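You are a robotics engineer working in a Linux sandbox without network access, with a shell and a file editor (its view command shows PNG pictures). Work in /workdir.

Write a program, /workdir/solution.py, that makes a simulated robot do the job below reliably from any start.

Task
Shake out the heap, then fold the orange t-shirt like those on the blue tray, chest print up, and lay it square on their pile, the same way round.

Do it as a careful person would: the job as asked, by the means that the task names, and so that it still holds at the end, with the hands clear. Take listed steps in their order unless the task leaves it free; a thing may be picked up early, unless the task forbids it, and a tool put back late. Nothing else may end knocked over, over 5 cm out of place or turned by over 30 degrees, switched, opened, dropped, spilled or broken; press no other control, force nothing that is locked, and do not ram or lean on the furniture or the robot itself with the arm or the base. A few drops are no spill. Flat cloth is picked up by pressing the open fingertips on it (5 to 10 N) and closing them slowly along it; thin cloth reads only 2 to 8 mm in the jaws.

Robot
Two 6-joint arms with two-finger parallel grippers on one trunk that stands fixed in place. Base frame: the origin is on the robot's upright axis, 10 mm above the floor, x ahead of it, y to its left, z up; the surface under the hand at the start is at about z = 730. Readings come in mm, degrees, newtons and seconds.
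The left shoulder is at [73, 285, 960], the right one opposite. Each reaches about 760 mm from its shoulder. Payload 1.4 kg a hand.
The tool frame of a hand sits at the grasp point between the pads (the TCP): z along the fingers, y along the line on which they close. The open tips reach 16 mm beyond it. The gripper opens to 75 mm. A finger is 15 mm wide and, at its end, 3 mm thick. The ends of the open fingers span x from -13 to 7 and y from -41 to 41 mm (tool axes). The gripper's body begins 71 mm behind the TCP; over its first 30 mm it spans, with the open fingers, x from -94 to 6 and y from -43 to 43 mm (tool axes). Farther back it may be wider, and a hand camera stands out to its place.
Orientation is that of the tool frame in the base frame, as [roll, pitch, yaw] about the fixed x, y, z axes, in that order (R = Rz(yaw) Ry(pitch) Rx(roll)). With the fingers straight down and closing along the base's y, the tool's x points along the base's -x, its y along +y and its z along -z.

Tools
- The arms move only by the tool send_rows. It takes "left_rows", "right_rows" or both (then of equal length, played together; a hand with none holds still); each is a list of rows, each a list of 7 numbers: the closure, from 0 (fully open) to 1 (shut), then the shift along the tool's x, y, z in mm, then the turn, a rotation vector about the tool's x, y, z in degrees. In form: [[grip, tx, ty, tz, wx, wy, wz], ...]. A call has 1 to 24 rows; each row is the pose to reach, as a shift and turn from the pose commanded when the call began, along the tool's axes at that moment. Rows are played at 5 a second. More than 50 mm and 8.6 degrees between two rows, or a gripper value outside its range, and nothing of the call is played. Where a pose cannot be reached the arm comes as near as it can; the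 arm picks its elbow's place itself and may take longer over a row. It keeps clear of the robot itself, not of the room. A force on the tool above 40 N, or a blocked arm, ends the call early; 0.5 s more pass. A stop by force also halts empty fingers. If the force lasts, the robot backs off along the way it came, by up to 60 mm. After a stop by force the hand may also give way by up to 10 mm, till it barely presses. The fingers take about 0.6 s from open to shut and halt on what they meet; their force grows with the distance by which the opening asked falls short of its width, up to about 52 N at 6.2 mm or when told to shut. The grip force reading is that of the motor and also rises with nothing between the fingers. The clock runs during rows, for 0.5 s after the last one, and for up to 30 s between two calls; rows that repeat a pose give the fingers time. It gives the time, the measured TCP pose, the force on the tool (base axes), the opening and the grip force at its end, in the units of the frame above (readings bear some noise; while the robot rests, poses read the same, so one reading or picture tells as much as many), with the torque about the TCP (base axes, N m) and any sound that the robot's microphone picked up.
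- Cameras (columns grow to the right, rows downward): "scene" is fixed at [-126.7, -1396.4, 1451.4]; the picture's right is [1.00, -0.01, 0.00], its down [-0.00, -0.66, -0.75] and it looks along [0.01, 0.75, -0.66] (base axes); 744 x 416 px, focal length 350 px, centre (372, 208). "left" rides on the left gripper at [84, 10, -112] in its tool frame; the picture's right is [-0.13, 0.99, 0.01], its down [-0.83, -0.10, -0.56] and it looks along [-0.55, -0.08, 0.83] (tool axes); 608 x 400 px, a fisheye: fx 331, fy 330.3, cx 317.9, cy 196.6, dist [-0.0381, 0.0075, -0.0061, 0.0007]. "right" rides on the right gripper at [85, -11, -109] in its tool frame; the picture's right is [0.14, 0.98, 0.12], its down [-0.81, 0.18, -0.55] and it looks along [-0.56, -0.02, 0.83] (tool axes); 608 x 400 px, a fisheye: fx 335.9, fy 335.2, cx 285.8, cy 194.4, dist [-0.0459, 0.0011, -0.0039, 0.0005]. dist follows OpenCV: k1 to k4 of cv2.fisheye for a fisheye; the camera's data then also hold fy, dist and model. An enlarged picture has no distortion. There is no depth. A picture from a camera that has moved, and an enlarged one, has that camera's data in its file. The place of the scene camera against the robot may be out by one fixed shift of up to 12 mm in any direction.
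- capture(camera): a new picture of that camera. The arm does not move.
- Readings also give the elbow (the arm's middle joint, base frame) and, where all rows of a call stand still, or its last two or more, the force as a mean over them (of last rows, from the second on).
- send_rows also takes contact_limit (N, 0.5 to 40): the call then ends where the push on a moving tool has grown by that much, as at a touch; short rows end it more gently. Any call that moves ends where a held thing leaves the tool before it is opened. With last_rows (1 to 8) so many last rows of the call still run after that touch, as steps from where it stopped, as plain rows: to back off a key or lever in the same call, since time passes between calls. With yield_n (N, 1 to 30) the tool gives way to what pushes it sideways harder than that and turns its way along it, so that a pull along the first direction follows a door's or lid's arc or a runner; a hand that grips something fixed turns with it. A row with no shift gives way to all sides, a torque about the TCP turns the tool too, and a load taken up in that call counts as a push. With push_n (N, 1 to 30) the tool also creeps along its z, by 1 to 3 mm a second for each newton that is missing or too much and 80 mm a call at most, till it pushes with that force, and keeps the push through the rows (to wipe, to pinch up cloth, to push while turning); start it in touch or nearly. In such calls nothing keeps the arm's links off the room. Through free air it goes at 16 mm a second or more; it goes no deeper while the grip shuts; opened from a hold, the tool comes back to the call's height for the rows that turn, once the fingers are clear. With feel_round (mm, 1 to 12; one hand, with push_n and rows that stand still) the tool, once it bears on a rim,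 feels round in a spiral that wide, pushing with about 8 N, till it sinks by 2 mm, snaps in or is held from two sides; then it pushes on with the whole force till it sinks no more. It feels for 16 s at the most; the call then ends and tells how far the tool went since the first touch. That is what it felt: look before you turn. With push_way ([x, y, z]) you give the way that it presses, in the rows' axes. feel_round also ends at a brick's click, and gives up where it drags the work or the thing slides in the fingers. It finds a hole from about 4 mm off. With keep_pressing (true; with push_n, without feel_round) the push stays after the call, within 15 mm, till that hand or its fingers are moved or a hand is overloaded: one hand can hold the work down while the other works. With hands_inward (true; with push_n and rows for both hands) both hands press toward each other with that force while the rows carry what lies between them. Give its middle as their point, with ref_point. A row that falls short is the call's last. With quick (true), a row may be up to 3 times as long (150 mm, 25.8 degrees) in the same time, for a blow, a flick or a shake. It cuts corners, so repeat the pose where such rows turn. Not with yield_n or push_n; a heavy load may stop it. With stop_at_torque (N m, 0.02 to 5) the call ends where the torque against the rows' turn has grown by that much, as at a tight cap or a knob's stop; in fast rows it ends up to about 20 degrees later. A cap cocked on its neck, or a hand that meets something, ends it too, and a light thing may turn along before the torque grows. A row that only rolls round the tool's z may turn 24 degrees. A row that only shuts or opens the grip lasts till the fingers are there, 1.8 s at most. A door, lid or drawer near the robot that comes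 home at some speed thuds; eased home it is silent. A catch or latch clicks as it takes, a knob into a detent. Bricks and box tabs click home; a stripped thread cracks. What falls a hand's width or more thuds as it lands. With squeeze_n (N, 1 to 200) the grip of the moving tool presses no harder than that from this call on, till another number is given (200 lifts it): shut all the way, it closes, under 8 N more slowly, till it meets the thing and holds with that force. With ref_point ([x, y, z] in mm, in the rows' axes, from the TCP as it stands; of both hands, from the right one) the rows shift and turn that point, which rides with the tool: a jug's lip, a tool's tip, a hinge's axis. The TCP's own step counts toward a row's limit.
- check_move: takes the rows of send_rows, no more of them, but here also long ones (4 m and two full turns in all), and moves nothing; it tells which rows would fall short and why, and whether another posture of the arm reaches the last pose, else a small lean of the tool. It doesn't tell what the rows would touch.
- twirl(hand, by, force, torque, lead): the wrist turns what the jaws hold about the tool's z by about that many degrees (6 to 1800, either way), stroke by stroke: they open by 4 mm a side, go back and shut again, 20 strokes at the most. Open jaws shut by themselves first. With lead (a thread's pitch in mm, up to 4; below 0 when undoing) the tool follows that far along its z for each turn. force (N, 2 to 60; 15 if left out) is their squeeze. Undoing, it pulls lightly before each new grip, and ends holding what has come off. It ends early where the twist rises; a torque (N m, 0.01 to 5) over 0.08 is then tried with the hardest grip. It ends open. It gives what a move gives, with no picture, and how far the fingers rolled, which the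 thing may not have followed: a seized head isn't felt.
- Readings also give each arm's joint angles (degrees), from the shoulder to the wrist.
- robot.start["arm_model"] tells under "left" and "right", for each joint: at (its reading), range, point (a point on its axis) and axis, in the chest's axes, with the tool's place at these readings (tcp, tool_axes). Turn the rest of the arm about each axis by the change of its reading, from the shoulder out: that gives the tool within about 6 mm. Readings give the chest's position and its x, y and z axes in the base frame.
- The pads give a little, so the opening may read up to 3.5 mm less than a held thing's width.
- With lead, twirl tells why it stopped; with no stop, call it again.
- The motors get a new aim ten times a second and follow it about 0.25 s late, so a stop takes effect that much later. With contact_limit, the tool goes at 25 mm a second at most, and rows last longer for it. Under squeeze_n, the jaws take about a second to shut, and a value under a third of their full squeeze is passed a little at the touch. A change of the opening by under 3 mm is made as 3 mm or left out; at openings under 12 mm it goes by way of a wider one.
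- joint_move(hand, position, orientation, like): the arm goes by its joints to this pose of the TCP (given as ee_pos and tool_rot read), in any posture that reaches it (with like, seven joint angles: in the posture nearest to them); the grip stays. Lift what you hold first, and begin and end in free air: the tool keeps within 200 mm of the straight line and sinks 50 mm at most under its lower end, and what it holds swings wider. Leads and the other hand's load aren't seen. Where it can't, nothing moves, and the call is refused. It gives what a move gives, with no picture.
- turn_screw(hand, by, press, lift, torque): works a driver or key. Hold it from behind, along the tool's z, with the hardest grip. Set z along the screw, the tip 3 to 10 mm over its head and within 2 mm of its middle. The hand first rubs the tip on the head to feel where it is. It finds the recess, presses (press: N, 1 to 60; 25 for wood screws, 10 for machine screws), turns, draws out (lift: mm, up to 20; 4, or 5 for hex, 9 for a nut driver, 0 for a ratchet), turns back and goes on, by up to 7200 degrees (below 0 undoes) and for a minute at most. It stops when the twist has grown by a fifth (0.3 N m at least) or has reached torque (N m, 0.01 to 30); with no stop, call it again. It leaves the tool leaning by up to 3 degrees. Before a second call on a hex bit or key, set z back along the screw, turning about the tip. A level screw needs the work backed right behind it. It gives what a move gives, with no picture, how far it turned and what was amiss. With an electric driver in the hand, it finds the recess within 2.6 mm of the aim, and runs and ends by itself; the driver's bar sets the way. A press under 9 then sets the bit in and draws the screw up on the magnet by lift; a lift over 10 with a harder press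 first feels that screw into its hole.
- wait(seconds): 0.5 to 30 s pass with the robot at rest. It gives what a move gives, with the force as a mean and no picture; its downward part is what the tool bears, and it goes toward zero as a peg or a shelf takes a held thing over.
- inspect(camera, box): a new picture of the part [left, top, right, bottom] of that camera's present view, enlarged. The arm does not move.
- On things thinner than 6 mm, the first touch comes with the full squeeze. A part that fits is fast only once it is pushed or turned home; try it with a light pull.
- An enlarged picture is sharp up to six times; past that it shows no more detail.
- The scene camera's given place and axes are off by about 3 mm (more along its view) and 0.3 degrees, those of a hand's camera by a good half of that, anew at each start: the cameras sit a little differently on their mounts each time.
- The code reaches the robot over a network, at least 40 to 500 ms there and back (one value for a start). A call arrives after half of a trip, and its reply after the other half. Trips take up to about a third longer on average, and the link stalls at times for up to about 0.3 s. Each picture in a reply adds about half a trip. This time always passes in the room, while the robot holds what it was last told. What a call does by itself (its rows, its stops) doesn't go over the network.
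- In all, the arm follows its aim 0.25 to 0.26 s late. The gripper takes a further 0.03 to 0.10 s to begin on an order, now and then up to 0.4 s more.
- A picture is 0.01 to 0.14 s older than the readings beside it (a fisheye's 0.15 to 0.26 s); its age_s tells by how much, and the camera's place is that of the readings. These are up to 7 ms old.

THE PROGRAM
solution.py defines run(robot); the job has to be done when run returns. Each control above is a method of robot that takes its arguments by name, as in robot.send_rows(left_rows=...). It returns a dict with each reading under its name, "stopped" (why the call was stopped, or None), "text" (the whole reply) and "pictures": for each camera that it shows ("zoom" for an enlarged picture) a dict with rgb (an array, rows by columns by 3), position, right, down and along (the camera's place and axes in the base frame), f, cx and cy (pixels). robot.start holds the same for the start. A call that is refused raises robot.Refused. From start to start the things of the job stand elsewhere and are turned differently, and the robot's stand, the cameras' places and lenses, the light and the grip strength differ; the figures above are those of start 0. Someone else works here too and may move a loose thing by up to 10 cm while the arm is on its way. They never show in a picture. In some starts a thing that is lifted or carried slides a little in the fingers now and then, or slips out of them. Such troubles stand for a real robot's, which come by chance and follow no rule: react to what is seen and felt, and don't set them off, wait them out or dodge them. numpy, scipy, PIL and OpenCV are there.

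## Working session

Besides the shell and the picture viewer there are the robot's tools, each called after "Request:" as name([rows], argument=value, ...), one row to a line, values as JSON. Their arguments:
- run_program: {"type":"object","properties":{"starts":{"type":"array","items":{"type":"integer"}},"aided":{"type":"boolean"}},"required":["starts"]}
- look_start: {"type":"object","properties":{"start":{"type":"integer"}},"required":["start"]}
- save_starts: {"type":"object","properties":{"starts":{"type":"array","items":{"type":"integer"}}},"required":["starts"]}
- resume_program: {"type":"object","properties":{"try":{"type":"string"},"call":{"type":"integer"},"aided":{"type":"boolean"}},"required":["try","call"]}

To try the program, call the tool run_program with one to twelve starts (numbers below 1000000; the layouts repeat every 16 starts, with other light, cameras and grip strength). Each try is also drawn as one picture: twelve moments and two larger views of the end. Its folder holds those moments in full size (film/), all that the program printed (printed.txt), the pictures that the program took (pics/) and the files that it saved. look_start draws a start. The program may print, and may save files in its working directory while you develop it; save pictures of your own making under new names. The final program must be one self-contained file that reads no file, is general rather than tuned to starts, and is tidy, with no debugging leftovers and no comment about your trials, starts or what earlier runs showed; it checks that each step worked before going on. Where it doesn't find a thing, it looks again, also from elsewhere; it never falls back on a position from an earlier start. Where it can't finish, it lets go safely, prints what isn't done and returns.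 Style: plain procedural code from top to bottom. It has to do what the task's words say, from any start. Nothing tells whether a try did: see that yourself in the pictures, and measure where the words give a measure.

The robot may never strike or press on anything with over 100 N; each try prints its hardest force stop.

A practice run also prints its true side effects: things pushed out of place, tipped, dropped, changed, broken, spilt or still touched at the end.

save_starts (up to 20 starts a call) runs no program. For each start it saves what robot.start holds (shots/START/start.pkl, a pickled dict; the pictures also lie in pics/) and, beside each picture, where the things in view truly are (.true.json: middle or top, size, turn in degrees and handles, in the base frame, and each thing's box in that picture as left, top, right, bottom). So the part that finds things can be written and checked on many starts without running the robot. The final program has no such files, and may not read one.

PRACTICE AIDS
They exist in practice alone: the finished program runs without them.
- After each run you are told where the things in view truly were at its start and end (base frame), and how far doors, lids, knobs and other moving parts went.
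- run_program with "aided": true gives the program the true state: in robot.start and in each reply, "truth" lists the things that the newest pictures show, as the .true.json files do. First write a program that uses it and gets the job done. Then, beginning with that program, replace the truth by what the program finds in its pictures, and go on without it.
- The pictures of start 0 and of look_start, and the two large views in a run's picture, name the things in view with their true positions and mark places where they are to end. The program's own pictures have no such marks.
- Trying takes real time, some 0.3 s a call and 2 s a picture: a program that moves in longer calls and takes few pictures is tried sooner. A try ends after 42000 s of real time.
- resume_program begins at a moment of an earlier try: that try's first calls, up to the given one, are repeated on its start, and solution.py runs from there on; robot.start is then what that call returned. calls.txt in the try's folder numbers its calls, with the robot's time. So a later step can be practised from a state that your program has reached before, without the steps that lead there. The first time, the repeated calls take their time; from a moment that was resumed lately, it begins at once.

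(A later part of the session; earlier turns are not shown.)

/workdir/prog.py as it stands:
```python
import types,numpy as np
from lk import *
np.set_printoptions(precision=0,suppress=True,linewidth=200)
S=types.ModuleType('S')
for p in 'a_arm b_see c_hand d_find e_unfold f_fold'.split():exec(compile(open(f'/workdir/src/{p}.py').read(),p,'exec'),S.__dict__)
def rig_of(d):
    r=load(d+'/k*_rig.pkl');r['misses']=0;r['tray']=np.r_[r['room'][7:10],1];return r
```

```bash
cd /workdir && cat src/a_arm.py src/b_see.py
```

```text
import itertools

import numpy as np
import cv2
from scipy import linalg, ndimage, optimize
from scipy.spatial.transform import Rotation

HANDS = ("left", "right")
MIRROR = np.array([-1, 1, 1, 1, -1, -1])

# Arm geometry in mm and degrees, joint stiffness in N m per radian.
FOOT = {"left": np.array([60.0, 300.0, 960.0]), "right": np.array([60.0, -300.0, 960.0])}
FEET = np.array([FOOT[hand] for hand in HANDS])
SHOULDER, UPPER, FORE, FORE_BEND, WRIST, FINGER, TCP_OFFSET = 20.0, 264.0, 252.2, 13.77, 74.1, 166.2, 44.3
Q_MIN = np.array([-140.0, -88.0, 25.0, -88.0, -88.0, -118.0])
Q_MAX = np.array([140.0, 118.0, 165.0, 88.0, 88.0, 118.0])
STIFFNESS = np.array([80.0, 80.0, 80.0, 10.0, 10.0, 10.0])
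LINK_MASS = np.array([0.0, 1.3, 0.9, 0.45, 0.35, 0.6])
TIP = np.array([3.0, 0.0, 16.0])
HAND_CORNERS = np.array([[102, 0, -95], [102, 0, -128], [-94, 60, -71], [-94, -60, -71], [6, 60, -71], [6, -60, -71]], float)
# Balls that cover the hand (place in the tool's frame, radius) and the arm (link, place across and along it, radius).
HAND_BALLS = np.array([[-3, 0, -5, 28], [-15, 0, -55, 38], [-75, 0, -80, 34], [-44, 0, -125, 34], [-44, 0, -170, 38], [86, 0, -118, 18],
                       [35, 0, -122, 14]])
ARM_BALLS = np.array([[1, -14, 39, 59], [1, -9, 142, 48], [1, -7, 225, 58], [2, -53, 21, 87], [2, -49, 85, 44], [2, -24, 141, 39],
                      [2, -8, 211, 45], [2, 4, 253, 51], [3, -65, 67, 40]])
BALL_RADII = np.r_[HAND_BALLS[:, 3], ARM_BALLS[:, 3]]
# Front, half width and top of the trunk; front, half width and underside of the head.
TRUNK, HEAD = (182.0, 490.0, 858.0), (50.0, 110.0, 1380.0)
FINGERS_DOWN = np.diag([-1.0, 1.0, -1.0])
SQUEEZE = 43.0


class Trouble(Exception):
    """A step could not be carried out as planned."""


# ---------------------------------------------------------------- geometry

def unit(v):
    v = np.asarray(v, float)
    return v / np.maximum(np.linalg.norm(v, axis=-1, keepdims=True), 1e-9)


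def length(v):
    return np.linalg.norm(v, axis=-1)


def heading(v):
    return np.degrees(np.arctan2(v[..., 1], v[..., 0]))


def direction(degrees):
    return np.stack([np.cos(np.radians(degrees)), np.sin(np.radians(degrees))], -1)


def wrap(degrees, period=360.0):
    return (degrees + period / 2) % period - period / 2


def turn(axis, degrees):
    """Rotation matrices about the axis x (0), y (1) or z (2)."""
    a = np.radians(np.asarray(degrees, float))
    i, j = (axis + 1) % 3, (axis + 2) % 3
    R = np.zeros(a.shape + (3, 3))
    R[..., axis, axis] = 1
    R[..., i, i] = R[..., j, j] = np.cos(a)
    R[..., j, i] = np.sin(a)
    R[..., i, j] = -np.sin(a)
    return R


def attitude(yaw, tilt, side):
    """Tool axes for pinching a ridge that runs toward yaw; the fingers lean along it by tilt and to its left by side."""
    return turn(2, yaw) @ turn(0, side) @ turn(1, -tilt) @ FINGERS_DOWN


def forward(hand, q):
    """TCP position, tool axes, and a point on and the direction of each joint axis."""
    A = turn(2, q[..., 0])
    upper, fore, B = (A @ turn(1, q[..., 1:last].sum(-1) - bend) for last, bend in ((2, 0), (3, FORE_BEND), (4, 0)))
    R = B @ turn(0, -q[..., 4]) @ turn(2, q[..., 5])
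    none = np.zeros(A.shape[:-1])
    links = np.stack([none, SHOULDER * A[..., 0], UPPER * upper[..., 2], FORE * fore[..., 2], WRIST * B[..., 2], none], -2)
    points = FOOT[hand] + np.cumsum(links, -2)
    axes = np.stack([A[..., 2], A[..., 1], A[..., 1], A[..., 1], -B[..., 0], R[..., 2]], -2)
    return points[..., 5, :] + R @ [TCP_OFFSET, 0, FINGER], R, points, axes


def inverse(hand, p, R):
    """Joint angles for TCP poses; beyond the arm's length the elbow's angle falls below its range."""
    w = p - R @ [TCP_OFFSET, 0, FINGER] - FOOT[hand]
    q1 = heading(w)
    local = turn(2, -q1) @ R
    q5 = np.degrees(np.arcsin(np.clip(local[..., 1, 2], -1, 1)))
    lean = wrap(np.degrees(np.arctan2(local[..., 0, 2], local[..., 2, 2])) - 110) + 110
    r = length(w[..., :2]) - SHOULDER - WRIST * np.sin(np.radians(lean))
    h = w[..., 2] - WRIST * np.cos(np.radians(lean))
    span = np.hypot(r, h)
    bend = np.arccos(np.clip((span ** 2 - UPPER ** 2 - FORE ** 2) / (2 * UPPER * FORE), -1, 1))
    q2 = np.degrees(np.arctan2(r, h) - np.arctan2(FORE * np.sin(bend), UPPER + FORE * np.cos(bend)))
    q3 = np.degrees(bend) + FORE_BEND
    q6 = heading((turn(0, q5) @ turn(1, -lean) @ local)[..., :, 0])
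    return np.stack([q1, q2, q3 - np.maximum(span - UPPER - FORE, 0), lean - q2 - q3, q5, q6], -1)


def gravity_torque(R, points, axes):
    middles = np.array([points[0], points[1:3].mean(0), points[2:4].mean(0), points[4] + 40 * axes[4],
                        points[4] + 30 * R[:, 2], points[4] + R @ [5, 0, 85]])
    weights = np.outer(LINK_MASS, [0, 0, -9.81e-3])
    moments = np.cross(middles[None] - points[:, None], weights[None]) * np.triu(np.ones((6, 6)))[..., None]
    return (moments.sum(1) * axes).sum(1)


def joint_error(errors, torque):
    """True minus read joint angles: offsets, sag under gravity, and play in the wrist."""
    return errors[:6] + errors[6:12] * torque + np.eye(6)[4] * errors[12] * np.tanh(torque[4] / 0.05)


def foot_turn(errors):
    return turn(0, errors[16]) @ turn(1, errors[17])


def true_pose(rig, hand, q):
    """Where the fingertips and the tool's axes truly are when the motors read q."""
    errors = rig["errors"][hand]
    p, R = forward(hand, q + joint_error(errors, gravity_torque(*forward(hand, q)[1:])))[:2]
    T = foot_turn(errors)
    return FOOT[hand] + errors[13:16] + T @ (p + R @ TIP - FOOT[hand]), T @ R


def true_joints(rig, hand, tip, R):
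    errors = rig["errors"][hand]
    T = foot_turn(errors)
    return inverse(hand, (tip - R @ TIP - FOOT[hand] - errors[13:16]) @ T + FOOT[hand], T.T @ R)


def motor_joints(rig, hand, tip, R, force=(0.0, 0.0, 0.0)):
    """The angles to command so that the fingertips are at tip and exert this force."""
    q = true_joints(rig, hand, np.asarray(tip, float), R)
    q[2] = max(q[2], FORE_BEND)
    p, R, points, axes = forward(hand, q)
    torque = np.cross(axes, p + R @ TIP - points) @ force / 1000
    q = q - joint_error(rig["errors"][hand], gravity_torque(R, points, axes)) + np.degrees(torque / STIFFNESS)
    q[1:4] += max(Q_MIN[2] + 0.5 - q[2], 0) * np.array([-0.5, 1, -0.5])
    return np.clip(q, Q_MIN + 0.5, Q_MAX - 0.5)


def reach(rig, hand, points):
    """The level distance from the arm's foot."""
    return length(points[..., :2] - FOOT[hand][:2] - rig["errors"][hand][13:15])


def arm_balls(hand, q):
    p, R, points, axes = forward(hand, q)
    along = unit(np.diff(points, axis=-2))[..., ARM_BALLS[:, 0], :]
    arm = points[..., ARM_BALLS[:, 0], :] + ARM_BALLS[:, 1:2] * np.cross(axes[..., 1:2, :], along) + ARM_BALLS[:, 2:3] * along
    return np.concatenate([p[..., None, :] + HAND_BALLS[:, :3] @ np.swapaxes(R, -1, -2), arm], -2)


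def gaps_between_arms(left_balls, right_balls):
    return (length(left_balls[..., None, :] - right_balls[..., None, :, :]) - BALL_RADII).min(-1) - BALL_RADII


def arm_gap(left_q, right_q):
    return gaps_between_arms(arm_balls("left", left_q), arm_balls("right", right_q)).min()


def margins(rig, hands, tips, angles):
    """Along a path, the distances to the joints' limits (degrees), and to the end of the reach, the table and the robot itself (mm)."""
    found, balls = [], []
    for i, hand in enumerate(hands):
        tip, R = tips[..., i, :], attitude(*np.moveaxis(angles[..., i, :], -1, 0))
        q = true_joints(rig, hand, tip, R)
        q[..., 5] = np.unwrap(q[..., 5], period=360)
        balls.append(arm_balls(hand, q))
        bend = q[..., 2:3] - FORE_BEND
        slack = UPPER + FORE - np.sqrt(UPPER ** 2 + FORE ** 2 + 2 * UPPER * FORE * np.cos(np.radians(bend)))
        q = q - rig["errors"][hand][:6]
        x, y, z = np.moveaxis(tip[..., None] + R @ (HAND_CORNERS - TIP).T, -2, 0)
        found += [np.where(bend > 0, slack, bend) - 2, np.delete(q - Q_MIN, 2, -1), Q_MAX - q, z - rig["table_z"] - 5,
                  np.max([x - TRUNK[0], np.abs(y) - TRUNK[1], z - TRUNK[2]], 0)]
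        x, y, z = np.moveaxis(balls[-1], -1, 0)
        found += [(np.max([x - HEAD[0], np.abs(y) - HEAD[1], HEAD[2] - z], 0) - BALL_RADII) / 2,
                  (np.max([x - TRUNK[0], np.abs(y) - TRUNK[1], z - TRUNK[2]], 0) - BALL_RADII)[..., 3:] / 2]
    if len(hands) == 2:
        found.append(gaps_between_arms(*balls) / 5)
    return np.concatenate(found, -1)


# ---------------------------------------------------------------- moving

def read_pose(reply, hand):
    R = Rotation.from_euler("xyz", reply[hand + "_tool_rot"], degrees=True).as_matrix()
    return np.array(reply[hand + "_ee_pos"], float), R


def read_joints(rig, hand):
    return inverse(hand, *read_pose(rig["reply"], hand))


def fingertips(rig, hand):
    return true_pose(rig, hand, read_joints(rig, hand))[0]


def hold_still(rig):
    """Commands both hands to where they are, so that later rows start from a known pose."""
    for hand in HANDS:
        reply = rig["reply"]
        rig["aim"][hand] = np.r_[read_joints(rig, hand), rig["aim"][hand][6]]
        try:
            rig["reply"] = rig["robot"].joint_move(hand=hand, position=list(reply[hand + "_ee_pos"]),
                                                   orientation=list(reply[hand + "_tool_rot"]), like=list(reply[hand + "_joint angles"]))
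        except rig["robot"].Refused:
            pass


def step_size(hand, a, b):
    """The step between two sets of joint angles, as a share of the longest ordinary row."""
    (pa, Ra), (pb, Rb) = forward(hand, a)[:2], forward(hand, b)[:2]
    return max(length(pa - pb) / 49, np.degrees(Rotation.from_matrix(Ra.T @ Rb).magnitude()) / 8.4, np.abs(a - b).max() / 15)


def play(rig, plans):
    """Plays rows of six joint angles and a closure, for one hand or both."""
    count = max(len(plan) for plan in plans.values())
    plans = {hand: np.array([rig["aim"][hand], *plan, *[plan[-1]] * (count - len(plan))]) for hand, plan in plans.items()}
    sizes = [max(step_size(hand, plan[i], plan[i + 1]) for hand, plan in plans.items()) for i in range(count)]
    times = []
    for i in range(count):
        parts = 2 if len(plans) == 2 and sizes[i] > 0.4 and arm_gap(plans["left"][i + 1], plans["right"][i]) < 8 else 1
        while any(step_size(hand, a, b) > 2.95 for hand, plan in plans.items() for a, b in itertools.pairwise(np.linspace(*plan[i:i + 2], parts + 1))):
            parts += 1
        times += list(np.linspace(i, i + 1, parts + 1)[1:])
    for first in range(0, len(times), 24):
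        rows = {}
        for hand, plan in plans.items():
            p0, R0 = forward(hand, rig["aim"][hand])[:2]
            rows[hand + "_rows"] = []
            for row in np.stack([np.interp(times[first:first + 24], range(count + 1), column) for column in plan.T], 1):
                p, R = forward(hand, row)[:2]
                spin = Rotation.from_matrix(R0.T @ R).as_rotvec(degrees=True)
                rows[hand + "_rows"].append(np.r_[np.clip(row[6], 0, 1), (p - p0) @ R0, spin].tolist())
                rig["aim"][hand] = row
        reply = rig["reply"] = rig["robot"].send_rows(quick=bool(max(sizes) > 1), squeeze_n=SQUEEZE, **rows)
        if reply["stopped"] or "short by" in reply["text"]:
            for hand in plans:
                width = reply[hand + "_grip_width"]
                rig["aim"][hand][6] = 1 if width < 20 else 1 - width / 75
            hold_still(rig)
            raise Trouble(f"a move ended early ({reply['stopped'] or 'it fell short'})")


def joint_path(hand, start, goal, pace=1.6):
    steps = np.linspace(start[:6], goal[:6], 9)
    count = int(8 * max(step_size(hand, a, b) for a, b in zip(steps, steps[1:])) / pace) + 1
    count = max(count, int(np.abs(goal[:6] - start[:6]).max() / 20) + 1)
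    return [np.r_[q, goal[6]] for q in np.linspace(start[:6], goal[:6], count + 1)[1:]]


def go(rig, goals, rest=0):
    """Moves the joints straight to their goals (six angles and a closure for each hand)."""
    plans = {hand: joint_path(hand, rig["aim"][hand], np.asarray(goal, float)) for hand, goal in goals.items()}
    play(rig, {hand: plan + plan[-1:] * rest for hand, plan in plans.items()})


def plan_attitudes(rig, hands, path, wish, firmness, stiffness):
    """Yaw, tilt and side along a path that keep all margins, change smoothly and stay near the wish; and their cost."""
    count = 3 * len(hands)
    steps = np.kron(np.diff(np.eye(len(path)), axis=0), np.eye(count))
    twists = np.kron(np.eye(len(path))[5:-4] - np.eye(len(path))[4], np.diag([stiffness, stiffness, 0] * len(hands)))
    smooth, pull = 0.03 * steps.T @ steps, np.diag(firmness.ravel() ** 2) + twists.T @ twists
    nudges = np.eye(count + 1, count, -1).reshape(count + 1, 1, -1, 3) * 0.3
    angles, outward = wish.copy(), path - [FOOT[hand] for hand in hands]
    leans = np.arange(0.0, 140, 5)
    wrists = np.stack([-outward[..., 2], length(outward[..., :2])], -1)[..., None, :] - (WRIST + FINGER) * direction(leans)
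    needed = leans[np.argmin(np.maximum(length(wrists), 510), -1)][..., None]
    angles[:6, :, 0] += wrap(heading(outward[4]) - wish[4, :, 0]) * np.minimum(needed[4, :, 0] / 40, 1) * (firmness[4, :, 2] > 1)
    angles[..., 1:] = np.where(needed > 0, needed * direction(heading(outward) - angles[..., 0]), wish[..., 1:])
    for stride in np.geomspace(25, 1, 22):
        lacks = 2 * np.logaddexp(0, (6 - margins(rig, hands, path, angles + nudges)) / 2)
        J = np.moveaxis(lacks[1:] - lacks[0], 0, 1) / 0.3
        slope = pull @ (angles - wish).ravel() + smooth @ angles.ravel() + (J @ lacks[0][..., None]).ravel()
        curvature = pull + 0.003 * np.eye(len(pull)) + smooth + linalg.block_diag(*(J @ np.swapaxes(J, 1, 2)))
        step = np.linalg.solve(curvature, -slope).reshape(angles.shape)
        angles += step / np.maximum(length(step) / stride, 1)[..., None]
    off = (angles - wish).ravel()
    return angles, off @ pull @ off + angles.ravel() @ smooth @ angles.ravel() + (lacks[0] ** 2).sum()


# ---------------------------------------------------------------- cameras

# Postures of the right arm for looking; the left arm takes their mirror images.
SURVEY = np.array([[0, -10, 88, 85, 0, 0], [0, 0, 65, 86, -20, -100], [15, 15, 50, 86, 10, -100], [-10, 25, 50, 80, 0, -90],
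                   [15, 35, 55, 80, 0, -45], [10, 40, 50, 50, 10, -20], [-20, 15, 90, 60, 0, 30], [-20, 15, 50, 86, 0, 90],
                   [5, 15, 50, 86, 0, 100], [0, 0, 65, 86, 20, 100]], float)
# The view from above: x at its top, y at its left, mm a pixel, rows and columns.
MAP_X, MAP_Y, MAP_MM, MAP_SHAPE = 1100.0, 720.0, 2.0, (520, 740)
# Expected size of an arm's errors: joint offsets, sag, play, shift and lean of its foot, turn and shift of its camera.
ARM_GUESS = np.r_[np.zeros(6), 0, 0.06, 0.03, 0.35, 0, 0, 0.2, 0, 0, 0, 0, -0.4, np.zeros(6)]
ARM_SPREAD = np.r_[0.5, 0.6, 0.6, 3, 2, 2.5, 0.01, 0.05, 0.05, 0.5, 0.7, 0.01, 0.3, 14, 8, 5, 0.3, 0.4, 0.2, 0.2, 0.2, 2, 2, 2]


def project(cam, points):
    """Pixels of points in the base frame."""
    d = np.asarray(points, float) - cam["position"]
    x, y, z = d @ cam["right"], d @ cam["down"], d @ cam["along"]
    if cam.get("model") == "fisheye":
        r = np.hypot(x, y) + 1e-9
        t = np.minimum(np.arctan2(r, z), 1.5)
        scale = t * np.polyval([*cam["dist"][::-1], 1], t * t) / r
    else:
        scale = 1 / np.maximum(z, 1e-3)
    return np.stack([cam["cx"] + cam["f"] * x * scale, cam["cy"] + cam.get("fy", cam["f"]) * y * scale], -1)


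def sample(image, pixels, how=cv2.INTER_LINEAR):
    return cv2.remap(image, np.clip(pixels, -9, 9999).astype(np.float32), None, how)


def orangeness(rgb):
    level = rgb.astype(np.float32) + 4
    rest = level[..., 1:].mean(-1)
    return (level[..., 0] - rest) / (level[..., 0] + rest)


def take_view(rig, hand, box=None):
    """A picture of a hand's camera, with the arm's posture and the pixels that its shut fingers leave free."""
    if box is None:
        cam = rig["robot"].capture(camera=hand)["pictures"][hand]
    else:
        cam = rig["robot"].inspect(camera=hand, box=[int(v) for v in box])["pictures"]["zoom"]
    p, R = read_pose(rig["reply"], hand)
    free = np.ones(cam["rgb"].shape[:2], np.uint8)
    for part in ([[8, -5, 22], [8, 5, 22], [8, 38, -71], [8, -38, -71]], [[10, -62, -62], [10, 62, -62], [10, 62, -150], [10, -62, -150]]):
        corners = p + np.array(part, float) @ R.T
        rim = np.vstack([np.linspace(a, b, 12) for a, b in zip(corners, np.roll(corners, -1, 0))])
        cv2.fillPoly(free, [np.clip(project(cam, rim), -9999, 9999).astype(np.int32)], 0)
    if box is None:
        v, u = np.indices(free.shape)
        free[np.hypot(u - cam["cx"], v - cam["cy"]) > 0.98 * cam["f"]] = 0
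    free[[0, 1, -2, -1]] = free[:, [0, 1, -2, -1]] = 0
    q = read_joints(rig, hand)
    return {"hand": hand, "cam": cam, "q": q, "read": (p, R), "torque": gravity_torque(*forward(hand, q)[1:]), "free": free}


def true_camera(view, errors):
    """The camera's data corrected for the arm's errors."""
    hand, cam, (p0, R0) = view["hand"], dict(view["cam"]), view["read"]
    p, R = forward(hand, view["q"] + joint_error(errors, view["torque"]))[:2]
    T = foot_turn(errors)
    cam["turn"] = T @ R @ turn(0, errors[18]) @ turn(1, errors[19]) @ turn(2, errors[20]) @ R0.T
    cam["position"] = FOOT[hand] + errors[13:16] + T @ (p - FOOT[hand] + R @ ((cam["position"] - p0) @ R0 + errors[21:24]))
    for axis in ("right", "down", "along"):
        cam[axis] = cam["turn"] @ cam[axis]
    return cam


def to_map(xy):
    xy = np.asarray(xy, float)
    return np.stack([MAP_Y - xy[..., 1], MAP_X - xy[..., 0]], -1) / MAP_MM


def from_map(pixels):
    pixels = np.asarray(pixels, float) * MAP_MM
    return np.stack([MAP_X - pixels[..., 1], MAP_Y - pixels[..., 0]], -1)


def at_height(xy, z):
    xy = np.asarray(xy, float)[..., :2]
    return np.concatenate([xy, np.broadcast_to(z, xy.shape[:-1])[..., None]], -1)


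MAP_POINTS = from_map(np.stack(np.indices(MAP_SHAPE)[::-1], -1))


def map_polygon(corners):
    return cv2.fillPoly(np.zeros(MAP_SHAPE, np.uint8), [np.round(to_map(corners)).astype(np.int32)], 1) > 0


def grow(mask, mm):
    """Widens a mask of the view from above by so many mm, or narrows it."""
    if mm < 0:
        return ~grow(~mask, -mm)
    return cv2.distanceTransform((~mask).astype(np.uint8), cv2.DIST_L2, 5) <= mm / MAP_MM


def largest_blob(mask):
    labels, count = ndimage.label(mask)
    return labels == 1 + np.argmax(np.bincount(labels.ravel(), minlength=2)[1:]) if count else mask


# ---------------------------------------------------------------- calibration on the table's and the tray's edges

def room_corners(room):
    near, far, right, left, yaw, z, _, tray_x, tray_y, tray_yaw, tray_width, tray_length, rim = room
    table = np.array([[near, right, z], [near, left, z], [far, left, z], [far, right, z]]) @ turn(2, yaw).T
    tray = np.array([[-1, -1, 0], [-1, 1, 0], [1, 1, 0], [1, -1, 0]]) * [tray_length / 2, tray_width / 2, 0]
    return table, tray @ turn(2, tray_yaw).T + [tray_x, tray_y, z + rim]


def room_lines(room):
    """The table's three free edges, the foot and top of its upstand, and the tray's four rims."""
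    table, tray = room_corners(room)
    ends = np.vstack([table, table + [0, 0, room[6]], tray])
    return ends[[[0, 1], [1, 2], [3, 0], [2, 3], [6, 7], [8, 9], [9, 10], [10, 11], [11, 8]]]


def find_line(view, cam, kind, ends, window):
    """Two viewing rays on the straight edge that lies within so many pixels of where it is expected."""
    first, last = unit(ends - cam["position"])
    normal = unit(np.cross(last, first))
    span = np.arccos(first @ last)
    angles = np.arange(0.06 * span, 0.94 * span, 1 / cam["f"])
    along = np.outer(np.cos(angles), first) + np.outer(np.sin(angles), np.cross(first, normal))
    if len(along) < 45:
        return None
    seen = np.flatnonzero(sample(view["free"], project(cam, cam["position"] + along)[None], cv2.INTER_NEAREST))
    if len(seen) < 45:
        return None
    along = along[seen[0]:seen[-1] + 1]
    bins = min(24, len(along) // 8)
    along = along[:len(along) // bins * bins]
    across = np.arange(-window - 2, window + 3)
    pixels = project(cam, cam["position"] + along + across[:, None, None] / cam["f"] * normal)
    usable = sample(view["free" if kind > 4 else "bare"], pixels, cv2.INTER_NEAREST)
    slope = (np.gradient(sample(view["log"], pixels), axis=0) * usable[..., None]).reshape(len(across), bins, -1, 3).mean(2)
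    if kind < 3:
        edge = np.sqrt(slope.mean(-1) ** 2 + 4 * slope.var(-1)) / 0.02
    elif kind < 5:
        edge = slope.mean(-1) / (0.1 if kind == 4 else -0.1)
    else:
        outside = np.roll(sample(view["bare"], pixels, cv2.INTER_NEAREST), -3, 0).reshape(len(across), bins, -1).mean(2)
        edge = slope @ [10, 14, -20] * outside
    edge = np.maximum(edge, 0) / (1 + np.abs(edge))
    shifts = np.arange(-window, window + 0.01, max(0.25, window / 30))
    shares = (np.arange(bins) + 0.5) / bins
    score = sum(np.interp(shifts[:, None] * (1 - s) + shifts * s, across, edge[:, j]) for j, s in enumerate(shares))
    score *= len(along) / len(seen) / bins
    i, j = np.unravel_index(np.argmax(score * (1 - 0.15 * (shifts[:, None] ** 2 + shifts ** 2) / max(window, 12) ** 2)), score.shape)
    if score[i, j] < 0.2:
        return None
    return unit(along[[0, -1]] + np.outer(shifts[[i, j]] / cam["f"], normal)) @ cam["turn"]


def line_misses(values, found):
    """How far, in pixels, the edges found lie from those of the model, and how far the model moves the hands."""
    lines, misses = room_lines(values[:13]), []
    errors = dict(zip(HANDS, values[13:].reshape(2, -1)))
    for view, kinds, rays in found:
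        cam = true_camera(view, errors[view["hand"]])
        normals = unit(np.cross(lines[kinds, 0] - cam["position"], lines[kinds, 1] - cam["position"]))
        misses.append(cam["f"] * (rays @ cam["turn"].T * normals).sum(1))
    upright = np.array([0.0, 0, 100, 80, 0, 0])
    for hand in HANDS:
        p, R = forward(hand, upright)[:2]
        misses.append((true_pose({"errors": errors}, hand, upright)[0] - p - R @ TIP) / 7)
    return np.concatenate(misses)


def find_tray(views, z):
    """Middle, yaw, width and length of the blue rim round something orange, or None."""
    guesses = []
    for view in views:
        pixels = project(view["cam"], at_height(MAP_POINTS, z + 10))
        rgb, free = sample(view["cam"]["rgb"], pixels), sample(view["free"], pixels, cv2.INTER_NEAREST) > 0
        level = np.log(cv2.blur(rgb, (3, 3)) + 6.0)
        blueness, cloth = level @ [-0.6, -0.4, 1.0], orangeness(rgb) > 0.2
        near_cloth = grow(cloth, 70) & ~cloth & free
        if near_cloth.sum() < 500:
            continue
        blue = (blueness > np.percentile(blueness[near_cloth], 30) + 0.3) & grow(cloth, 45) & free & ~cloth
        labels, _ = ndimage.label(grow(grow(grow(blue | cloth, 6), -24), 18))
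        votes = np.bincount(labels[blue], minlength=2)[1:]
        blob = labels == 1 + np.argmax(votes)
        if votes.max() < 300:
            continue
        middle, sides, angle = cv2.minAreaRect(MAP_POINTS[blob].astype(np.float32))
        yaw = wrap(angle + (0 if sides[0] > sides[1] else 90), 180)
        hidden = (grow(blob, 12) & ~blob & ~free).sum() / max((grow(blob, 12) & ~blob).sum(), 1)
        if hidden < 0.3 and 1.1 < max(sides) / min(sides) < 1.5 and length(view["cam"]["position"][:2] - middle) < 450:
            guesses.append([*middle, yaw, min(sides), max(sides)])
    return np.median(guesses, 0) if guesses else None


def calibrate(rig, views):
    """Fits the table, the tray and both arms' errors to the edges in the views; tells whether they fit."""
    tray = find_tray(views, 735.0)
    if tray is None:
        return False
    for view in views:
        view["log"] = np.log(cv2.GaussianBlur(view["cam"]["rgb"].astype(np.float32), (0, 0), 0.7) + 25)
        view["bare"] = view["free"] * cv2.erode((orangeness(view["cam"]["rgb"]) < 0.15).astype(np.uint8), np.ones((5, 5)))
    guess = np.r_[240, 1045, -600, 600, 0, 735, 70, tray, 10, ARM_GUESS, ARM_GUESS]
    spread = np.r_[30, 30, 30, 30, 5, 15, 10, 30, 30, 5, 20, 20, 2, ARM_SPREAD, ARM_SPREAD]
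    values = guess.copy()
    for window in (45, 40, 30, 16, 8, 5, 3):
        found = []
        for view in views:
            cam = true_camera(view, values[13:].reshape(2, -1)[HANDS.index(view["hand"])])
            lines = [(kind, find_line(view, cam, kind, ends, window)) for kind, ends in enumerate(room_lines(values[:13]))]
            lines = [line for line in lines if line[1] is not None]
            if lines:
                found.append((view, np.repeat([kind for kind, _ in lines], 2), np.vstack([rays for _, rays in lines])))
        misses = line_misses(values, found)
        J = np.stack([(line_misses(values + 0.01 * nudge, found) - misses) / 0.01 for nudge in np.diag(spread)], 1)
        step = np.zeros(len(values))
        for _ in range(15):
            weights = np.r_[1 / (max(window / 8, 0.6) ** 2 + (misses + J @ step)[:-6] ** 2), np.ones(6)]
            step = np.linalg.solve(J.T * weights @ J + np.eye(len(values)), -J.T @ (weights * misses) - (values - guess) / spread)
        values += step * spread
    misses = np.abs(line_misses(values, found))
    rig["errors"] = dict(zip(HANDS, values[13:].reshape(2, -1)))
    rig.update(room=values[:13], table=room_corners(values[:13])[0][:, :2], tray=np.r_[values[7:10], 1], table_z=values[5], table_yaw=values[4])
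    return (misses < 1).sum() > 6 * len(views)


def survey(rig):
    """Looks at the table from many postures and calibrates on it."""
    for nudge in (0, 8, -8):
        views = []
        for q in SURVEY + [-abs(nudge), 0, 0, 0, nudge, 0]:
            go(rig, {"left": np.r_[q * MIRROR, 1], "right": np.r_[q, 1]}, rest=1)
            views += [take_view(rig, hand) for hand in HANDS]
        if calibrate(rig, views):
            return views
    raise Trouble("the table and the blue tray were not found")
```

```bash
cd /workdir && cat src/dev.py src/dev2.py src/dev3.py; cat t10.py sq.py fin2.py; ls runs | tail -15; ls runs/033_34 
```

```text
import pickle, time, os, traceback
np.set_printoptions(precision=1, suppress=True, linewidth=200)
LOG = []


def note(*a):
    with open("log.txt", "a") as f:
        print(*a, file=f)


def pack(o):
    if isinstance(o, dict):
        return {k: 0 if k == "field" else (("png", cv2.imencode(".png", v.astype(np.uint8))[1], v.dtype) if k in ("rgb", "free", "shirt", "cloth") else pack(v)) for k, v in o.items() if k not in ("robot", "log", "bare")}
    if isinstance(o, list):
        return [pack(v) for v in o]
    return o


def keep(tag, o):
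    pickle.dump(pack(o), open(f"k{len(LOG):02d}_{tag}.pkl", "wb"))
    LOG.append(tag)


class Spy:
    def __init__(s, robot):
        s.r, s.start, s.Refused, s.truth, s.t0, s.clock = robot, robot.start, robot.Refused, {}, time.time(), robot.start.get("clock", 0)
        s.calls = 0

    def __getattr__(s, name):
        def call(**kw):
            t = time.time()
            r = getattr(s.r, name)(**kw)
            seen = set()
            s.calls += 1
            for thing in r.get("truth") or []:
                n = thing["name"] + ("2" if thing["name"] in seen else "")
                seen.add(n)
                s.truth[n] = thing
            if name in ("send_rows", "wait"):
                n = max([len(kw.get(h + "_rows", [])) for h in HANDS])
                note(f"[{r['clock']:.1f} +{r['clock'] - s.clock:.1f} w{time.time() - t:.0f}/{time.time() - s.t0:.0f}] {name} n{n} {'Q' if kw.get('quick') else ''}", r["stopped"] or "",
                     *[f"{h[0]}: {np.array(r[h + '_ee_pos'])} F{np.array(r[h + '_ft_force'])} g{r[h + '_grip_width']}/{r[h + '_grasp_force']}" for h in HANDS if h + "_rows" in kw or name == "wait"])
                extra = [l for l in r["text"].splitlines() if not l.startswith(("left_", "right_", "clock", "chest", "truth")) and "joints allow" not in l]
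                if extra:
                    note("    TEXT", " | ".join(extra)[:600])
                s.clock = r["clock"]
            return r
        return call


plain_look = look


def look(rig):
    views = plain_look(rig)
    side = scene_zoom(rig, (*rig["tray"][:2], 780), 300) if NOW[0] in ("laid", "smoothed") else scene_zoom(rig, (480, -30, 760), 600)
    keep("look", dict(views=views, zooms=[], side=side, tray=rig["tray"], truth=dict(rig["robot"].truth)))
    note("LOOK", len(LOG) - 1)
    note("TRAY", rig["tray"], "calls", rig["robot"].calls, "HEIGHT", "pile" in rig and pile_height(rig, views))
    return views


ZOOMS, NOW = {"smoothed": ["left"]}, ["heap"]
T0, LIMIT = time.time(), 95


def out_of_time():
    return time.time() - T0 > LIMIT * 60 or os.path.exists("/workdir/ctl/stop")


def scene_zoom(rig, at, radius):
    cam = SCENE[0]
    (u, v), r = project(cam, np.array(at, float)), radius * cam["f"] / length(np.array(at) - cam["position"])
    h, w = cam["rgb"].shape[:2]
    try:
        return rig["robot"].inspect(camera="scene", box=[int(max(u - r, 0)), int(max(v - r * 0.7, 0)), int(min(u + r, w)), int(min(v + r * 0.7, h))])["pictures"]["zoom"]
    except Exception as e:
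        note("zoom", e)


def snap(rig, tag, cams=()):
    tips = np.array([fingertips(rig, h) for h in HANDS])
    pics = [scene_zoom(rig, tips.mean(0) - [0, 0, (tips[:, 2].mean() - rig["table_z"]) / 2], 450)] + [rig["robot"].capture(camera=c)["pictures"][c] for c in cams]
    keep("snap_" + tag, dict(pics=pics, truth=dict(rig["robot"].truth), tips=tips))
    note("SNAP", len(LOG) - 1, tag, tips.ravel())


SCENE = []
SNAPS = {"lay_on_pile": (-6,), "fold_in_half": (-6,)}
plain_plan_carry, plain_set_down = plan_carry, set_down


def caller():
    return [f.name for f in traceback.extract_stack() if f.name not in ("<lambda>", "carry", "plan_carry", "set_down", "caller")][-1]


def plan_carry(rig, *a, **k):
    try:
        p = plain_plan_carry(rig, *a, **k)
    except Trouble as e:
        v = e.__traceback__.tb_next.tb_frame.f_locals
        m = margins(rig, v["hands"], v["path"], v["angles"])
        note("NOPLAN", caller(), v["room"].round(), m.argmin(-1), v["path"][4].ravel(), v["angles"][4].ravel())
        raise
    room = margins(rig, p["hands"], p["path"], p["angles"])
    if len(p["path"]) > 11:
        note("PLAN", caller(), len(p["path"]), room.min().round(), *np.unravel_index(room.argmin(), room.shape), p["path"][4].ravel(), p["angles"][4].ravel(), p["path"][-5].ravel(), p["angles"][-5].ravel())
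    return p


def set_down(rig, plan, first=5, *a, **k):
    for stop in SNAPS.get(caller(), ()):
        stop %= len(plan["path"])
        follow(rig, plan, slice(first, stop))
        snap(rig, caller(), HANDS)
        first = stop
    plain_set_down(rig, plan, first, *a, **k)


plain_next_step, plain_run, plain_survey, plain_job = next_step, run, survey, job


def next_step(rig, state, steps_left):
    if out_of_time():
        look(rig)
        return "askew"
    NOW[0] = state
    note("STATE", state, rig["tray_home"], "calls", rig["robot"].calls)
    try:
        return plain_next_step(rig, state, steps_left if REDO else 0)
    except Trouble as t:
        note("TROUBLE", t)
        raise


def survey(rig):
    if rig["robot"].start["clock"] < 1:
        plain_survey(rig)
        return keep("rig", rig)
    old = pickle.load(open(f"/workdir/runs/{RESUME['run']}/k00_rig.pkl", "rb"))
    rig.update({k: old[k] for k in ("errors", "room", "table", "tray", "table_z", "table_yaw")})
    SCENE[0] = pickle.load(open(f"/workdir/shots/{int(RESUME['run'].split('start')[1]) % 16}/start.pkl", "rb"))["pictures"]["scene"]
    for hand in HANDS:
        if rig["aim"][hand][6] > 0.75:
            rig["aim"][hand][6] = 1
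    if RESUME.get("slid"):
        rig["tray_home"] = rig["tray"]
    if "pile" in RESUME:
        rig["pile"] = find_pile(rig, saved_look(rig, RESUME["pile"]))
        rig["size"] = rig["pile"]["length"], rig["pile"]["width"]
    rig.update(RESUME.get("rig", {}))
    keep("rig", rig)


def saved_look(rig, name):
    k = unpack(pickle.load(open("/workdir/runs/" + name + "_look.pkl", "rb")))
    rig["tray"] = k["tray"]
    return k["views"]


def job(rig):
    if rig["robot"].start["clock"] < 1:
        state = plain_job(rig)
    elif "op" in RESUME:
        state = RESUME["op"](rig, saved_look(rig, RESUME["sight"]))
        NOW[0] = "smoothed"
        look(rig)
    else:
        state = plain_job(rig, RESUME["state"])
    note("END", state)
    return state


def run(robot):
    SCENE.append(robot.start["pictures"].get("scene"))
    plain_run(Spy(robot))


def unpack(o):
    if isinstance(o, dict):
        return {k: unpack(v) for k, v in o.items()}
    if isinstance(o, list):
        return [unpack(v) for v in o]
    if isinstance(o, tuple) and len(o) == 3 and isinstance(o[0], str) and o[0] == "png":
        return cv2.imdecode(o[1], -1).astype(o[2])
    return o
REDO = True
SNAPS = {}
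LIMIT = 235
import sys,re
from hires import *
import importlib.util
sp=importlib.util.spec_from_file_location('sol','/workdir/solution.py');M=importlib.util.module_from_spec(sp);sp.loader.exec_module(M)
M.note=lambda*a:0;M.set_down=lambda*a,**k:0;PL=[]
M.pinch=lambda rig,plan,**k:PL.append(plan)
def get(d,i):
    rig=load(f'runs/{d}/k00_rig.pkl');k=load(f'runs/{d}/k{i:02d}_look.pkl');rig['tray']=k['tray'];rig['pile']=M.find_pile(rig,k['views']);rig['size']=rig['pile']['length'],rig['pile']['width']-4
    return rig,k
if __name__=='__main__':
  for d,i,st,rows in (('030_start21',7,'folded',range(1,6)),('030_start19',13,'packet',range(21,31))):
    rig,k=get(d,i);M.step_on_table(rig,k['views'],M.find_shirt(rig,k['views']),st);p=PL[-1];print(rig['errors']['right'][:6],rig['errors']['right'][13:16])
    for r in rows:
        q=M.motor_joints(rig,'right',p['path'][r,1],M.attitude(*p['angles'][r,1]));P,R=M.forward('right',q)[:2];c=P+M.HAND_CORNERS@R.T
        print(r,q.round(),p['angles'][r,1].round(),P.round(),c[:,[0,2]].round().ravel())
import sys,re,glob
for d in sorted(glob.glob(f'runs/{sys.argv[1]}_start*')):
    log=open(d+'/log.txt').read();o=''
    for s in log.split('STATE ')[1:]:
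        st=s.split()[0];i=re.search(r'LOOK (\d+)',s)
        o+={'folded':'F','strip':'t','smoothed':'M','laid':'L'}.get(st,st[0])
        if st in('folded','smoothed','packet') and i:o+=i[1]
        m=re.search(r'FAR \[[^\]]*\] (\w+) \[([^\]]*)\] (\d+)',s)
        if m:o+='(%s%s)'%('' if m[1]=='True' else '~',','.join('%d'%float(x) for x in m[2].split()))
        m=re.search(r'JUDGE (\S+) (\S+)',s)
        if m:o+='(%.0f,%.0f)'%(float(m[1]),float(m[2]))
        if 'push_tray' in s:o+='>'
        if 'TROUBLE' in s:o+='!'+(i[1] if i else '')
        o+=' '
    print(d[5:],re.findall(r'w\d+/(\d+)',log)[-1],o)
"""fin2.py run_start:k,... cols: stack from the view over the tray, in the tray's frame"""
import sys
from hires import *
from mont import mont
ims=[]
for a in sys.argv[1].split(','):
  n,*ks=a.split(':');d='runs/'+n.replace('_','_start');rig=load(d+'/k00_rig.pkl')
  for i in ks:
    k=load(f'{d}/k{int(i):02d}_look.pkl');t=k['tray'];A,B=np.meshgrid(np.arange(195,-195,-1.),np.arange(210,-210,-1.))
    P=S.at_height(S.placed(t,np.c_[A.ravel(),B.ravel()]),rig['table_z']+50).reshape(A.shape+(3,))
    C=[(v,S.true_camera(v,rig['errors'][v['hand']])) for v in k['views'] if v['hand']=='left']
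    v,c=max(C,key=lambda vc:(S.sample(vc[0]['free'],S.project(vc[1],P),0)>0).mean()*1500-np.hypot(*(vc[1]['position'][:2]-t[:2])))
    im=S.sample(c['rgb'],S.project(c,P))[...,::-1].astype(np.float32);im=np.clip(im+2*(cv2.GaussianBlur(im,(0,0),1)-cv2.GaussianBlur(im,(0,0),8)).mean(-1,keepdims=True),0,255).astype(np.uint8).copy()
    cv2.putText(im,f'{n}:{i}',(3,14),0,.5,(0,255,255),1);ims.append(im)
mont(ims,'v/m.jpg',min(5,len(ims)),420,390)
031_start45
031_start47
032_start39
033_start30
033_start32
033_start34
033_start36
033_start40
033_start41
033_start42
033_start43
033_start44
033_start46
033_start49
033_start51ls: cannot access 'runs/033_34': No such file or directory
```

```bash
cd /workdir && export OMP_NUM_THREADS=1 && python3 sq.py 033; ls runs/033_start34 | tr '\n' ' '; tail -40 runs/033_start34/log.txt | cut -c1-260; cat hires.py mont.py; cat cache2.py sg.py; nproc
```

```text
033_start30 2787 h b s b s s s F8(137,147) t t p11> p12 L(-11,25) M14(2,23)> 
033_start32 3954 h b b s b s b s b b b s s F14(136,136) t t p17> p18 L(-11,19) M20(-0,21)> 
033_start34 888 h b!2 b!3 h!4 h!5 h!6 h!7 h!8 
033_start36 10477 h b b s b s b s s F10(129,136) t t p13> p14 L(-23,32) M16(-10,31) b> b b b b s b s b b s b s s F31(135,147) t t p34> p35 L(-18,29) M37(-3,31) b> b b s b s b s s F47(121,127) t t p50> p51 L(-29,38) M53(-23,33) b> b b b b s s s s F63(133,140) t t p66> p67 L(-32,38) M69(-18,31)> 
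033_start40 10845 h b s b s b s b b s b s s s F15(146,135) t t p18> p19 L(-26,32) M21(-11,28) b> b b s b s s s s b s s s b s s s b s s b s s s s b s s s s b s s s b s b s s s F62(133,139) t t p65> p66!66 p67(-20,24) L(-21,25) M69(-11,23)> 
033_start41 6424 h b b b b s s b s b s s s F14(136,128) t t p17> p18> p19 L! L(-4,12) M21(6,32) b> b b s b s s s s s F32(138,132) t t p35> p36 L(-8,16) M38(-2,22)> 
033_start42 12081 h b s b s b s s s F10(129,128) t t p13> p14 L(-22,33) M16(-12,32) b> b b b b s b b b b s b s!29 s s s F33(124,142) t t p36> p37 L(-29,35) M39(-10,38) b> b b s b s s b s b s b s s F54(140,228) s s b s b b b s b s b s b b s b b s b s s s s F78(142,151) t t p81> p82 L(-22,28) M84(-19,29)> 
033_start43 2873 h b b s s s F7(128,132) t t p10> p11 L(-15,20) M13(-1,21)> 
033_start44 5432 h b! h b s! h b s s F8(135,153) t t p11> p12 L(10,48) M14(15,61) b> b b s s s F21(129,133) t t! h b s s F27(135,131) t t p30> p31 L! L(-10,15) M33(-5,21)> 
033_start46 5661 h b s b s b s b b s b s F13(129,144) t t p16> p17 L(-31,37) M19(-23,33) b b s b s s s F27(109,137) s F29(131,142) t t p32 L(-27,33) M34(-17,23)> 
033_start49 3579 h b s b s b!6 b b b s s F12(130,145) t t p15> p16 L(-7,14) M18(-7,21)> 
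033_start51 10692 h b b s b b s b s s s s F13(137,135) t t p16> p17 L(-40,51) M19(-34,55) b> b b s s s F26(136,146) t t p29> p30> p31!31 p32(-23,31) b> b b s s s s b s b b b s b s b s b b s!52 s b b s s s F59(142,139) t t p62> p63 L(-19,31) M65(-14,27)> 
calls.txt film film.png k00_rig.pkl k01_look.pkl k02_look.pkl k03_look.pkl k04_look.pkl k05_look.pkl k06_look.pkl k07_look.pkl k08_look.pkl log.txt pics printed.txt solution.py [154.7 +6.7 w3/810] send_rows n18 Q  l: [ 500.1  308.  1177.4] F[-1.4  1.1 -1.3] g0.0/17.5 r: [ 500.8 -308.2 1177.3] F[-5.9 -1.6 -5. ] g0.0/17.4
[160.1 +5.4 w3/815] send_rows n17 Q  l: [ 473.2  154.6 1200.9] F[ 3.2 -0.6  2.4] g0.0/16.8 r: [ 473.1 -156.6 1201.6] F[ 0.5 -0.8  0.3] g0.0/17.2
[163.3 +3.2 w1/818] send_rows n6 Q  l: [ 463.7  431.3 1236.3] F[1.4 1.  1.2] g0.0/17.0 r: [ 508.6 -343.2 1148.9] F[-0.7 -0.6 -1. ] g0.0/17.3
[166.2 +2.9 w1/821] send_rows n4 Q  l: [ 376.8  339.3 1174.1] F[0.5 0.1 0.5] g0.0/17.1 r: [ 371.5 -335.4 1174.6] F[-0.6  0.4  0.1] g0.0/16.9
LOOK 5
TRAY [454.3 371.5 -11.4   1. ] calls 115 HEIGHT 39.0
TROUBLE the loose shirt is not in sight
[170.4 +4.2 w1/826] send_rows n2   l: [ 375.3  339.3 1172.8] F[0.6 0.  1.4] g34.0/0.2 r: [ 373.4 -335.5 1172.4] F[-1.3 -0.7  0.4] g34.0/0.0
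[171.5 +1.1 w1/827] send_rows n1   l: [ 375.3  339.3 1172.8] F[0.6 0.4 1.2] g34.0/0.1 r: [ 373.4 -335.5 1172.4] F[-0.4  0.1  0.2] g34.0/0.1
STATE heap None calls 119
[178.0 +6.5 w3/831] send_rows n17 Q  l: [ 479.5  342.9 1181.3] F[ 5.8 -1.8  5.2] g0.0/42.5 r: [ 479.1 -341.4 1181.6] F[-1.1 -0.8 -1. ] g0.0/42.2
[183.6 +5.6 w3/836] send_rows n17 Q  l: [ 461.5  183.1 1204.8] F[4.1 0.5 4.9] g0.0/42.4 r: [ 460.  -183.2 1206.6] F[ 0.  -0.2  1.3] g0.0/42.4
[186.8 +3.2 w1/839] send_rows n6 Q  l: [ 462.4  430.4 1235.9] F[0.7 0.6 1.7] g0.0/42.3 r: [ 479.  -368.  1149.3] F[-2.1  1.3 -3.4] g0.0/42.3
[189.6 +2.8 w1/842] send_rows n4 Q  l: [ 349.6  352.9 1165.2] F[0.6 0.2 2.8] g0.0/42.3 r: [ 344.5 -352.1 1164.1] F[-0.1  0.2  0. ] g0.0/41.8
LOOK 6
TRAY [454.3 371.5 -11.4   1. ] calls 132 HEIGHT 39.0
TROUBLE the loose shirt is not in sight
[193.7 +4.1 w1/846] send_rows n2   l: [ 349.5  352.6 1165. ] F[0.1 0.3 1. ] g34.0/0.0 r: [ 344.9 -353.7 1162.3] F[-0.6  0.  -0.3] g34.0/0.1
[194.8 +1.1 w1/847] send_rows n1   l: [ 349.5  352.6 1165. ] F[-0.3  0.6  0.9] g34.0/0.0 r: [ 344.9 -353.7 1162.3] F[ 0.   0.7 -0.2] g34.0/0.0
STATE heap None calls 136
[201.3 +6.5 w3/851] send_rows n17 Q  l: [ 452.3  373.4 1182.6] F[-1.   0.9 -0.6] g0.0/42.5 r: [ 452.  -374.7 1182.1] F[-2.8 -1.1 -3.8] g0.0/41.9
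[206.7 +5.4 w3/856] send_rows n17 Q  l: [ 446.6  208.1 1207.5] F[0.3 0.1 0.4] g0.0/42.5 r: [ 447.3 -207.8 1206.8] F[ 0.8 -0.1  0.5] g0.0/42.4
[209.8 +3.1 w1/859] send_rows n5 Q  l: [ 461.1  429.3 1238.3] F[-1.  -0.3 -1. ] g0.0/42.4 r: [ 454.1 -387.4 1152.1] F[-0.2  0.8 -0.6] g0.0/42.5
[212.7 +2.9 w1/862] send_rows n4 Q  l: [ 320.8  365.  1152.4] F[0.1 1.4 1. ] g0.0/42.6 r: [ 323.4 -361.4 1154.7] F[-1.6 -0.2 -0.2] g0.0/42.6
LOOK 7
TRAY [454.3 371.5 -11.4   1. ] calls 149 HEIGHT 39.0
TROUBLE the loose shirt is not in sight
[216.7 +4.0 w1/867] send_rows n2   l: [ 320.5  365.  1151.5] F[1.  0.9 0.8] g34.0/0.0 r: [ 324.7 -362.9 1152.2] F[ 0.2  0.4 -0.4] g34.0/0.1
[217.8 +1.1 w1/868] send_rows n1   l: [ 320.5  365.  1151.5] F[0.  0.2 1.7] g34.0/0.0 r: [ 324.7 -362.9 1152.2] F[-0.2 -0.6 -0.4] g34.0/0.0
STATE heap None calls 153
[224.5 +6.7 w3/872] send_rows n18 Q  l: [ 502.5  309.  1176.3] F[-1.6  0.3 -0.7] g0.0/43.0 r: [ 501.3 -308.4 1176.7] F[-1.7 -0.5 -1.2] g0.0/17.1
[229.9 +5.4 w3/876] send_rows n17 Q  l: [ 476.9  156.  1202. ] F[5.3 0.9 3.7] g0.0/42.3 r: [ 473.1 -154.6 1201.8] F[-1.4 -0.4 -1.2] g0.0/17.4
[233.1 +3.2 w1/879] send_rows n6 Q  l: [ 464.8  430.4 1235.3] F[-2.3 -1.1 -4.6] g0.0/41.7 r: [ 505.5 -343.  1142.7] F[-1.9  2.1 -3.9] g0.0/17.1
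[235.9 +2.8 w1/882] send_rows n4 Q  l: [ 376.3  339.7 1172.6] F[1.7 0.9 1.4] g0.0/42.6 r: [ 371.7 -337.  1176.5] F[0.  1.2 1.3] g0.0/17.2
LOOK 8
TRAY [454.3 371.5 -11.4   1. ] calls 166 HEIGHT 39.0
TROUBLE the loose shirt is not in sight
[240.1 +4.2 w1/887] send_rows n2   l: [ 376.3  339.7 1172.5] F[1.1 0.1 1.1] g34.0/0.1 r: [ 373.2 -337.7 1174.4] F[-1.4  0.3 -0.7] g34.0/0.0
[241.2 +1.1 w1/888] send_rows n1   l: [ 376.3  339.7 1172.5] F[0.5 0.6 1.6] g34.0/0.0 r: [ 373.2 -337.7 1174.4] F[ 0.   0.2 -1.1] g34.0/0.1
END heap
from lk import *
import solution as S
def hires(k,rig,box=(200,800,-640,200),mm=1.0,h=5):
    X,Y=np.meshgrid(np.arange(box[1],box[0],-mm),np.arange(box[3],box[2],-mm),indexing='ij')
    P=np.dstack([X,Y,X*0+rig['table_z']+h]);rgb=np.zeros(X.shape+(3,),np.uint8);best=np.zeros(X.shape)
    for v,w in [(v,1) for v in k['views']]+[(v,1.3) for v in k['zooms']]:
        c=S.true_camera(v,rig['errors'][v['hand']]);px=S.project(c,P);f=S.sample(v['free'],px,0)>0
        worth=f*w*(1.3 if v['hand']=='right' else 1)*(c['position'][2]-P[...,2])/S.length(P-c['position']);m=worth>best
        rgb[m]=S.sample(c['rgb'],px)[m];best=np.maximum(best,worth)
    return rgb[...,::-1].copy()
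import sys,cv2,numpy as np,glob,os
def mont(files,out,cols=3,h=400,w=608):
    ims=[]
    for f in files:
        im=cv2.imread(f) if isinstance(f,str) else f
        s=min(h/im.shape[0],w/im.shape[1])
        im=cv2.resize(im,(int(im.shape[1]*s),int(im.shape[0]*s)),interpolation=cv2.INTER_AREA)
        o=np.zeros((h,w,3),np.uint8); o[:im.shape[0],:im.shape[1]]=im
        if isinstance(f,str):
            p=f.split('/'); lab=(p[1].split('start')[-1]+':' if p[0]=='runs' else '')+os.path.basename(f)[:-4]
            cv2.putText(o,lab,(3,14),0,.5,(0,0,0),3);cv2.putText(o,lab,(3,14),0,.5,(0,255,255),1)
        ims.append(o)
    while len(ims)%cols: ims.append(np.zeros((h,w,3),np.uint8))
    cv2.imwrite(out,np.vstack([np.hstack(ims[i:i+cols]) for i in range(0,len(ims),cols)]),[1,90])
if __name__=='__main__':
    cols,w,h=map(int,sys.argv[2].split(','))
    mont(sys.argv[3:],sys.argv[1],cols,h,w)
"""cache2.py run starts -> v/s_RUN.pkl: sights with state and truth"""
from prog import *
import sys,re
D={}
for n in sys.argv[2].split(','):
    d=f'runs/{sys.argv[1]}_start{n}';rig=rig_of(d);rig={k:v for k,v in rig.items() if k!='reply'}
    for s in open(d+'/log.txt').read().split('STATE ')[1:]:
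        i=re.search(r'LOOK (\d+)',s)
        if not i:continue
        i=int(i[1]);k=load(f'{d}/k{i:02d}_look.pkl');r={**rig,'tray':k['tray']};g=S.find_shirt(r,k['views'])
        if g is None:continue
        m=re.search(r'\nPLAN (\w+)[^\[]*\[([^\]]*)\]',s)
        del g['field'];g.update(rig=r,truth=k['truth'].get('orange t-shirt'),state=s.split()[0],jpg=cv2.imencode('.jpg',S.from_above(r,k['views'],7.)[0][...,::-1])[1],op=m and m[1],grips=m and np.array(m[2].split(),float).reshape(-1,3))
        for q in('shirt','free'):g[q]=np.packbits(g[q])
        D[int(n),i]=g
pickle.dump(D,open(f'v/s_{sys.argv[1]}_{sys.argv[2]}.pkl','wb'))
from prog import *
from mont import mont
def sights(run):
    D={}
    for f in sorted(glob.glob(f'v/s_{run}_*.pkl')):D.update(pickle.load(open(f,'rb')))
    for s in D.values():
        for q in('shirt','free'):s[q]=np.unpackbits(s[q]).reshape(S.MAP_SHAPE)>0
    return D
px=lambda p:tuple(S.to_map(p).astype(int).tolist())
def draw(key,s,txt='',pose=None,grips=None):
    im=cv2.imdecode(s['jpg'],1);t=s['truth']
    if t:
        for p,c in zip(t['own_corners']+[t['neck']],[(0,255,255)]*2+[(0,255,0)]*2+[(255,0,255)]):cv2.circle(im,px(p),6,c,-1)
    if pose is not None:cv2.polylines(im,[S.to_map(S.placed(pose,S.HALF_OUTLINE)).astype(np.int32)],False,(255,255,255),1)
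    for p in (s['grips'] if grips is None else grips) if s['op'] or grips is not None else []:cv2.drawMarker(im,px(p),(255,0,0),0,18,3)
    im=im[150:470,230:690].copy();cv2.putText(im,f'{key[0]}:{key[1]} '+txt,(3,22),0,.8,(0,255,255),2);return im
1
```

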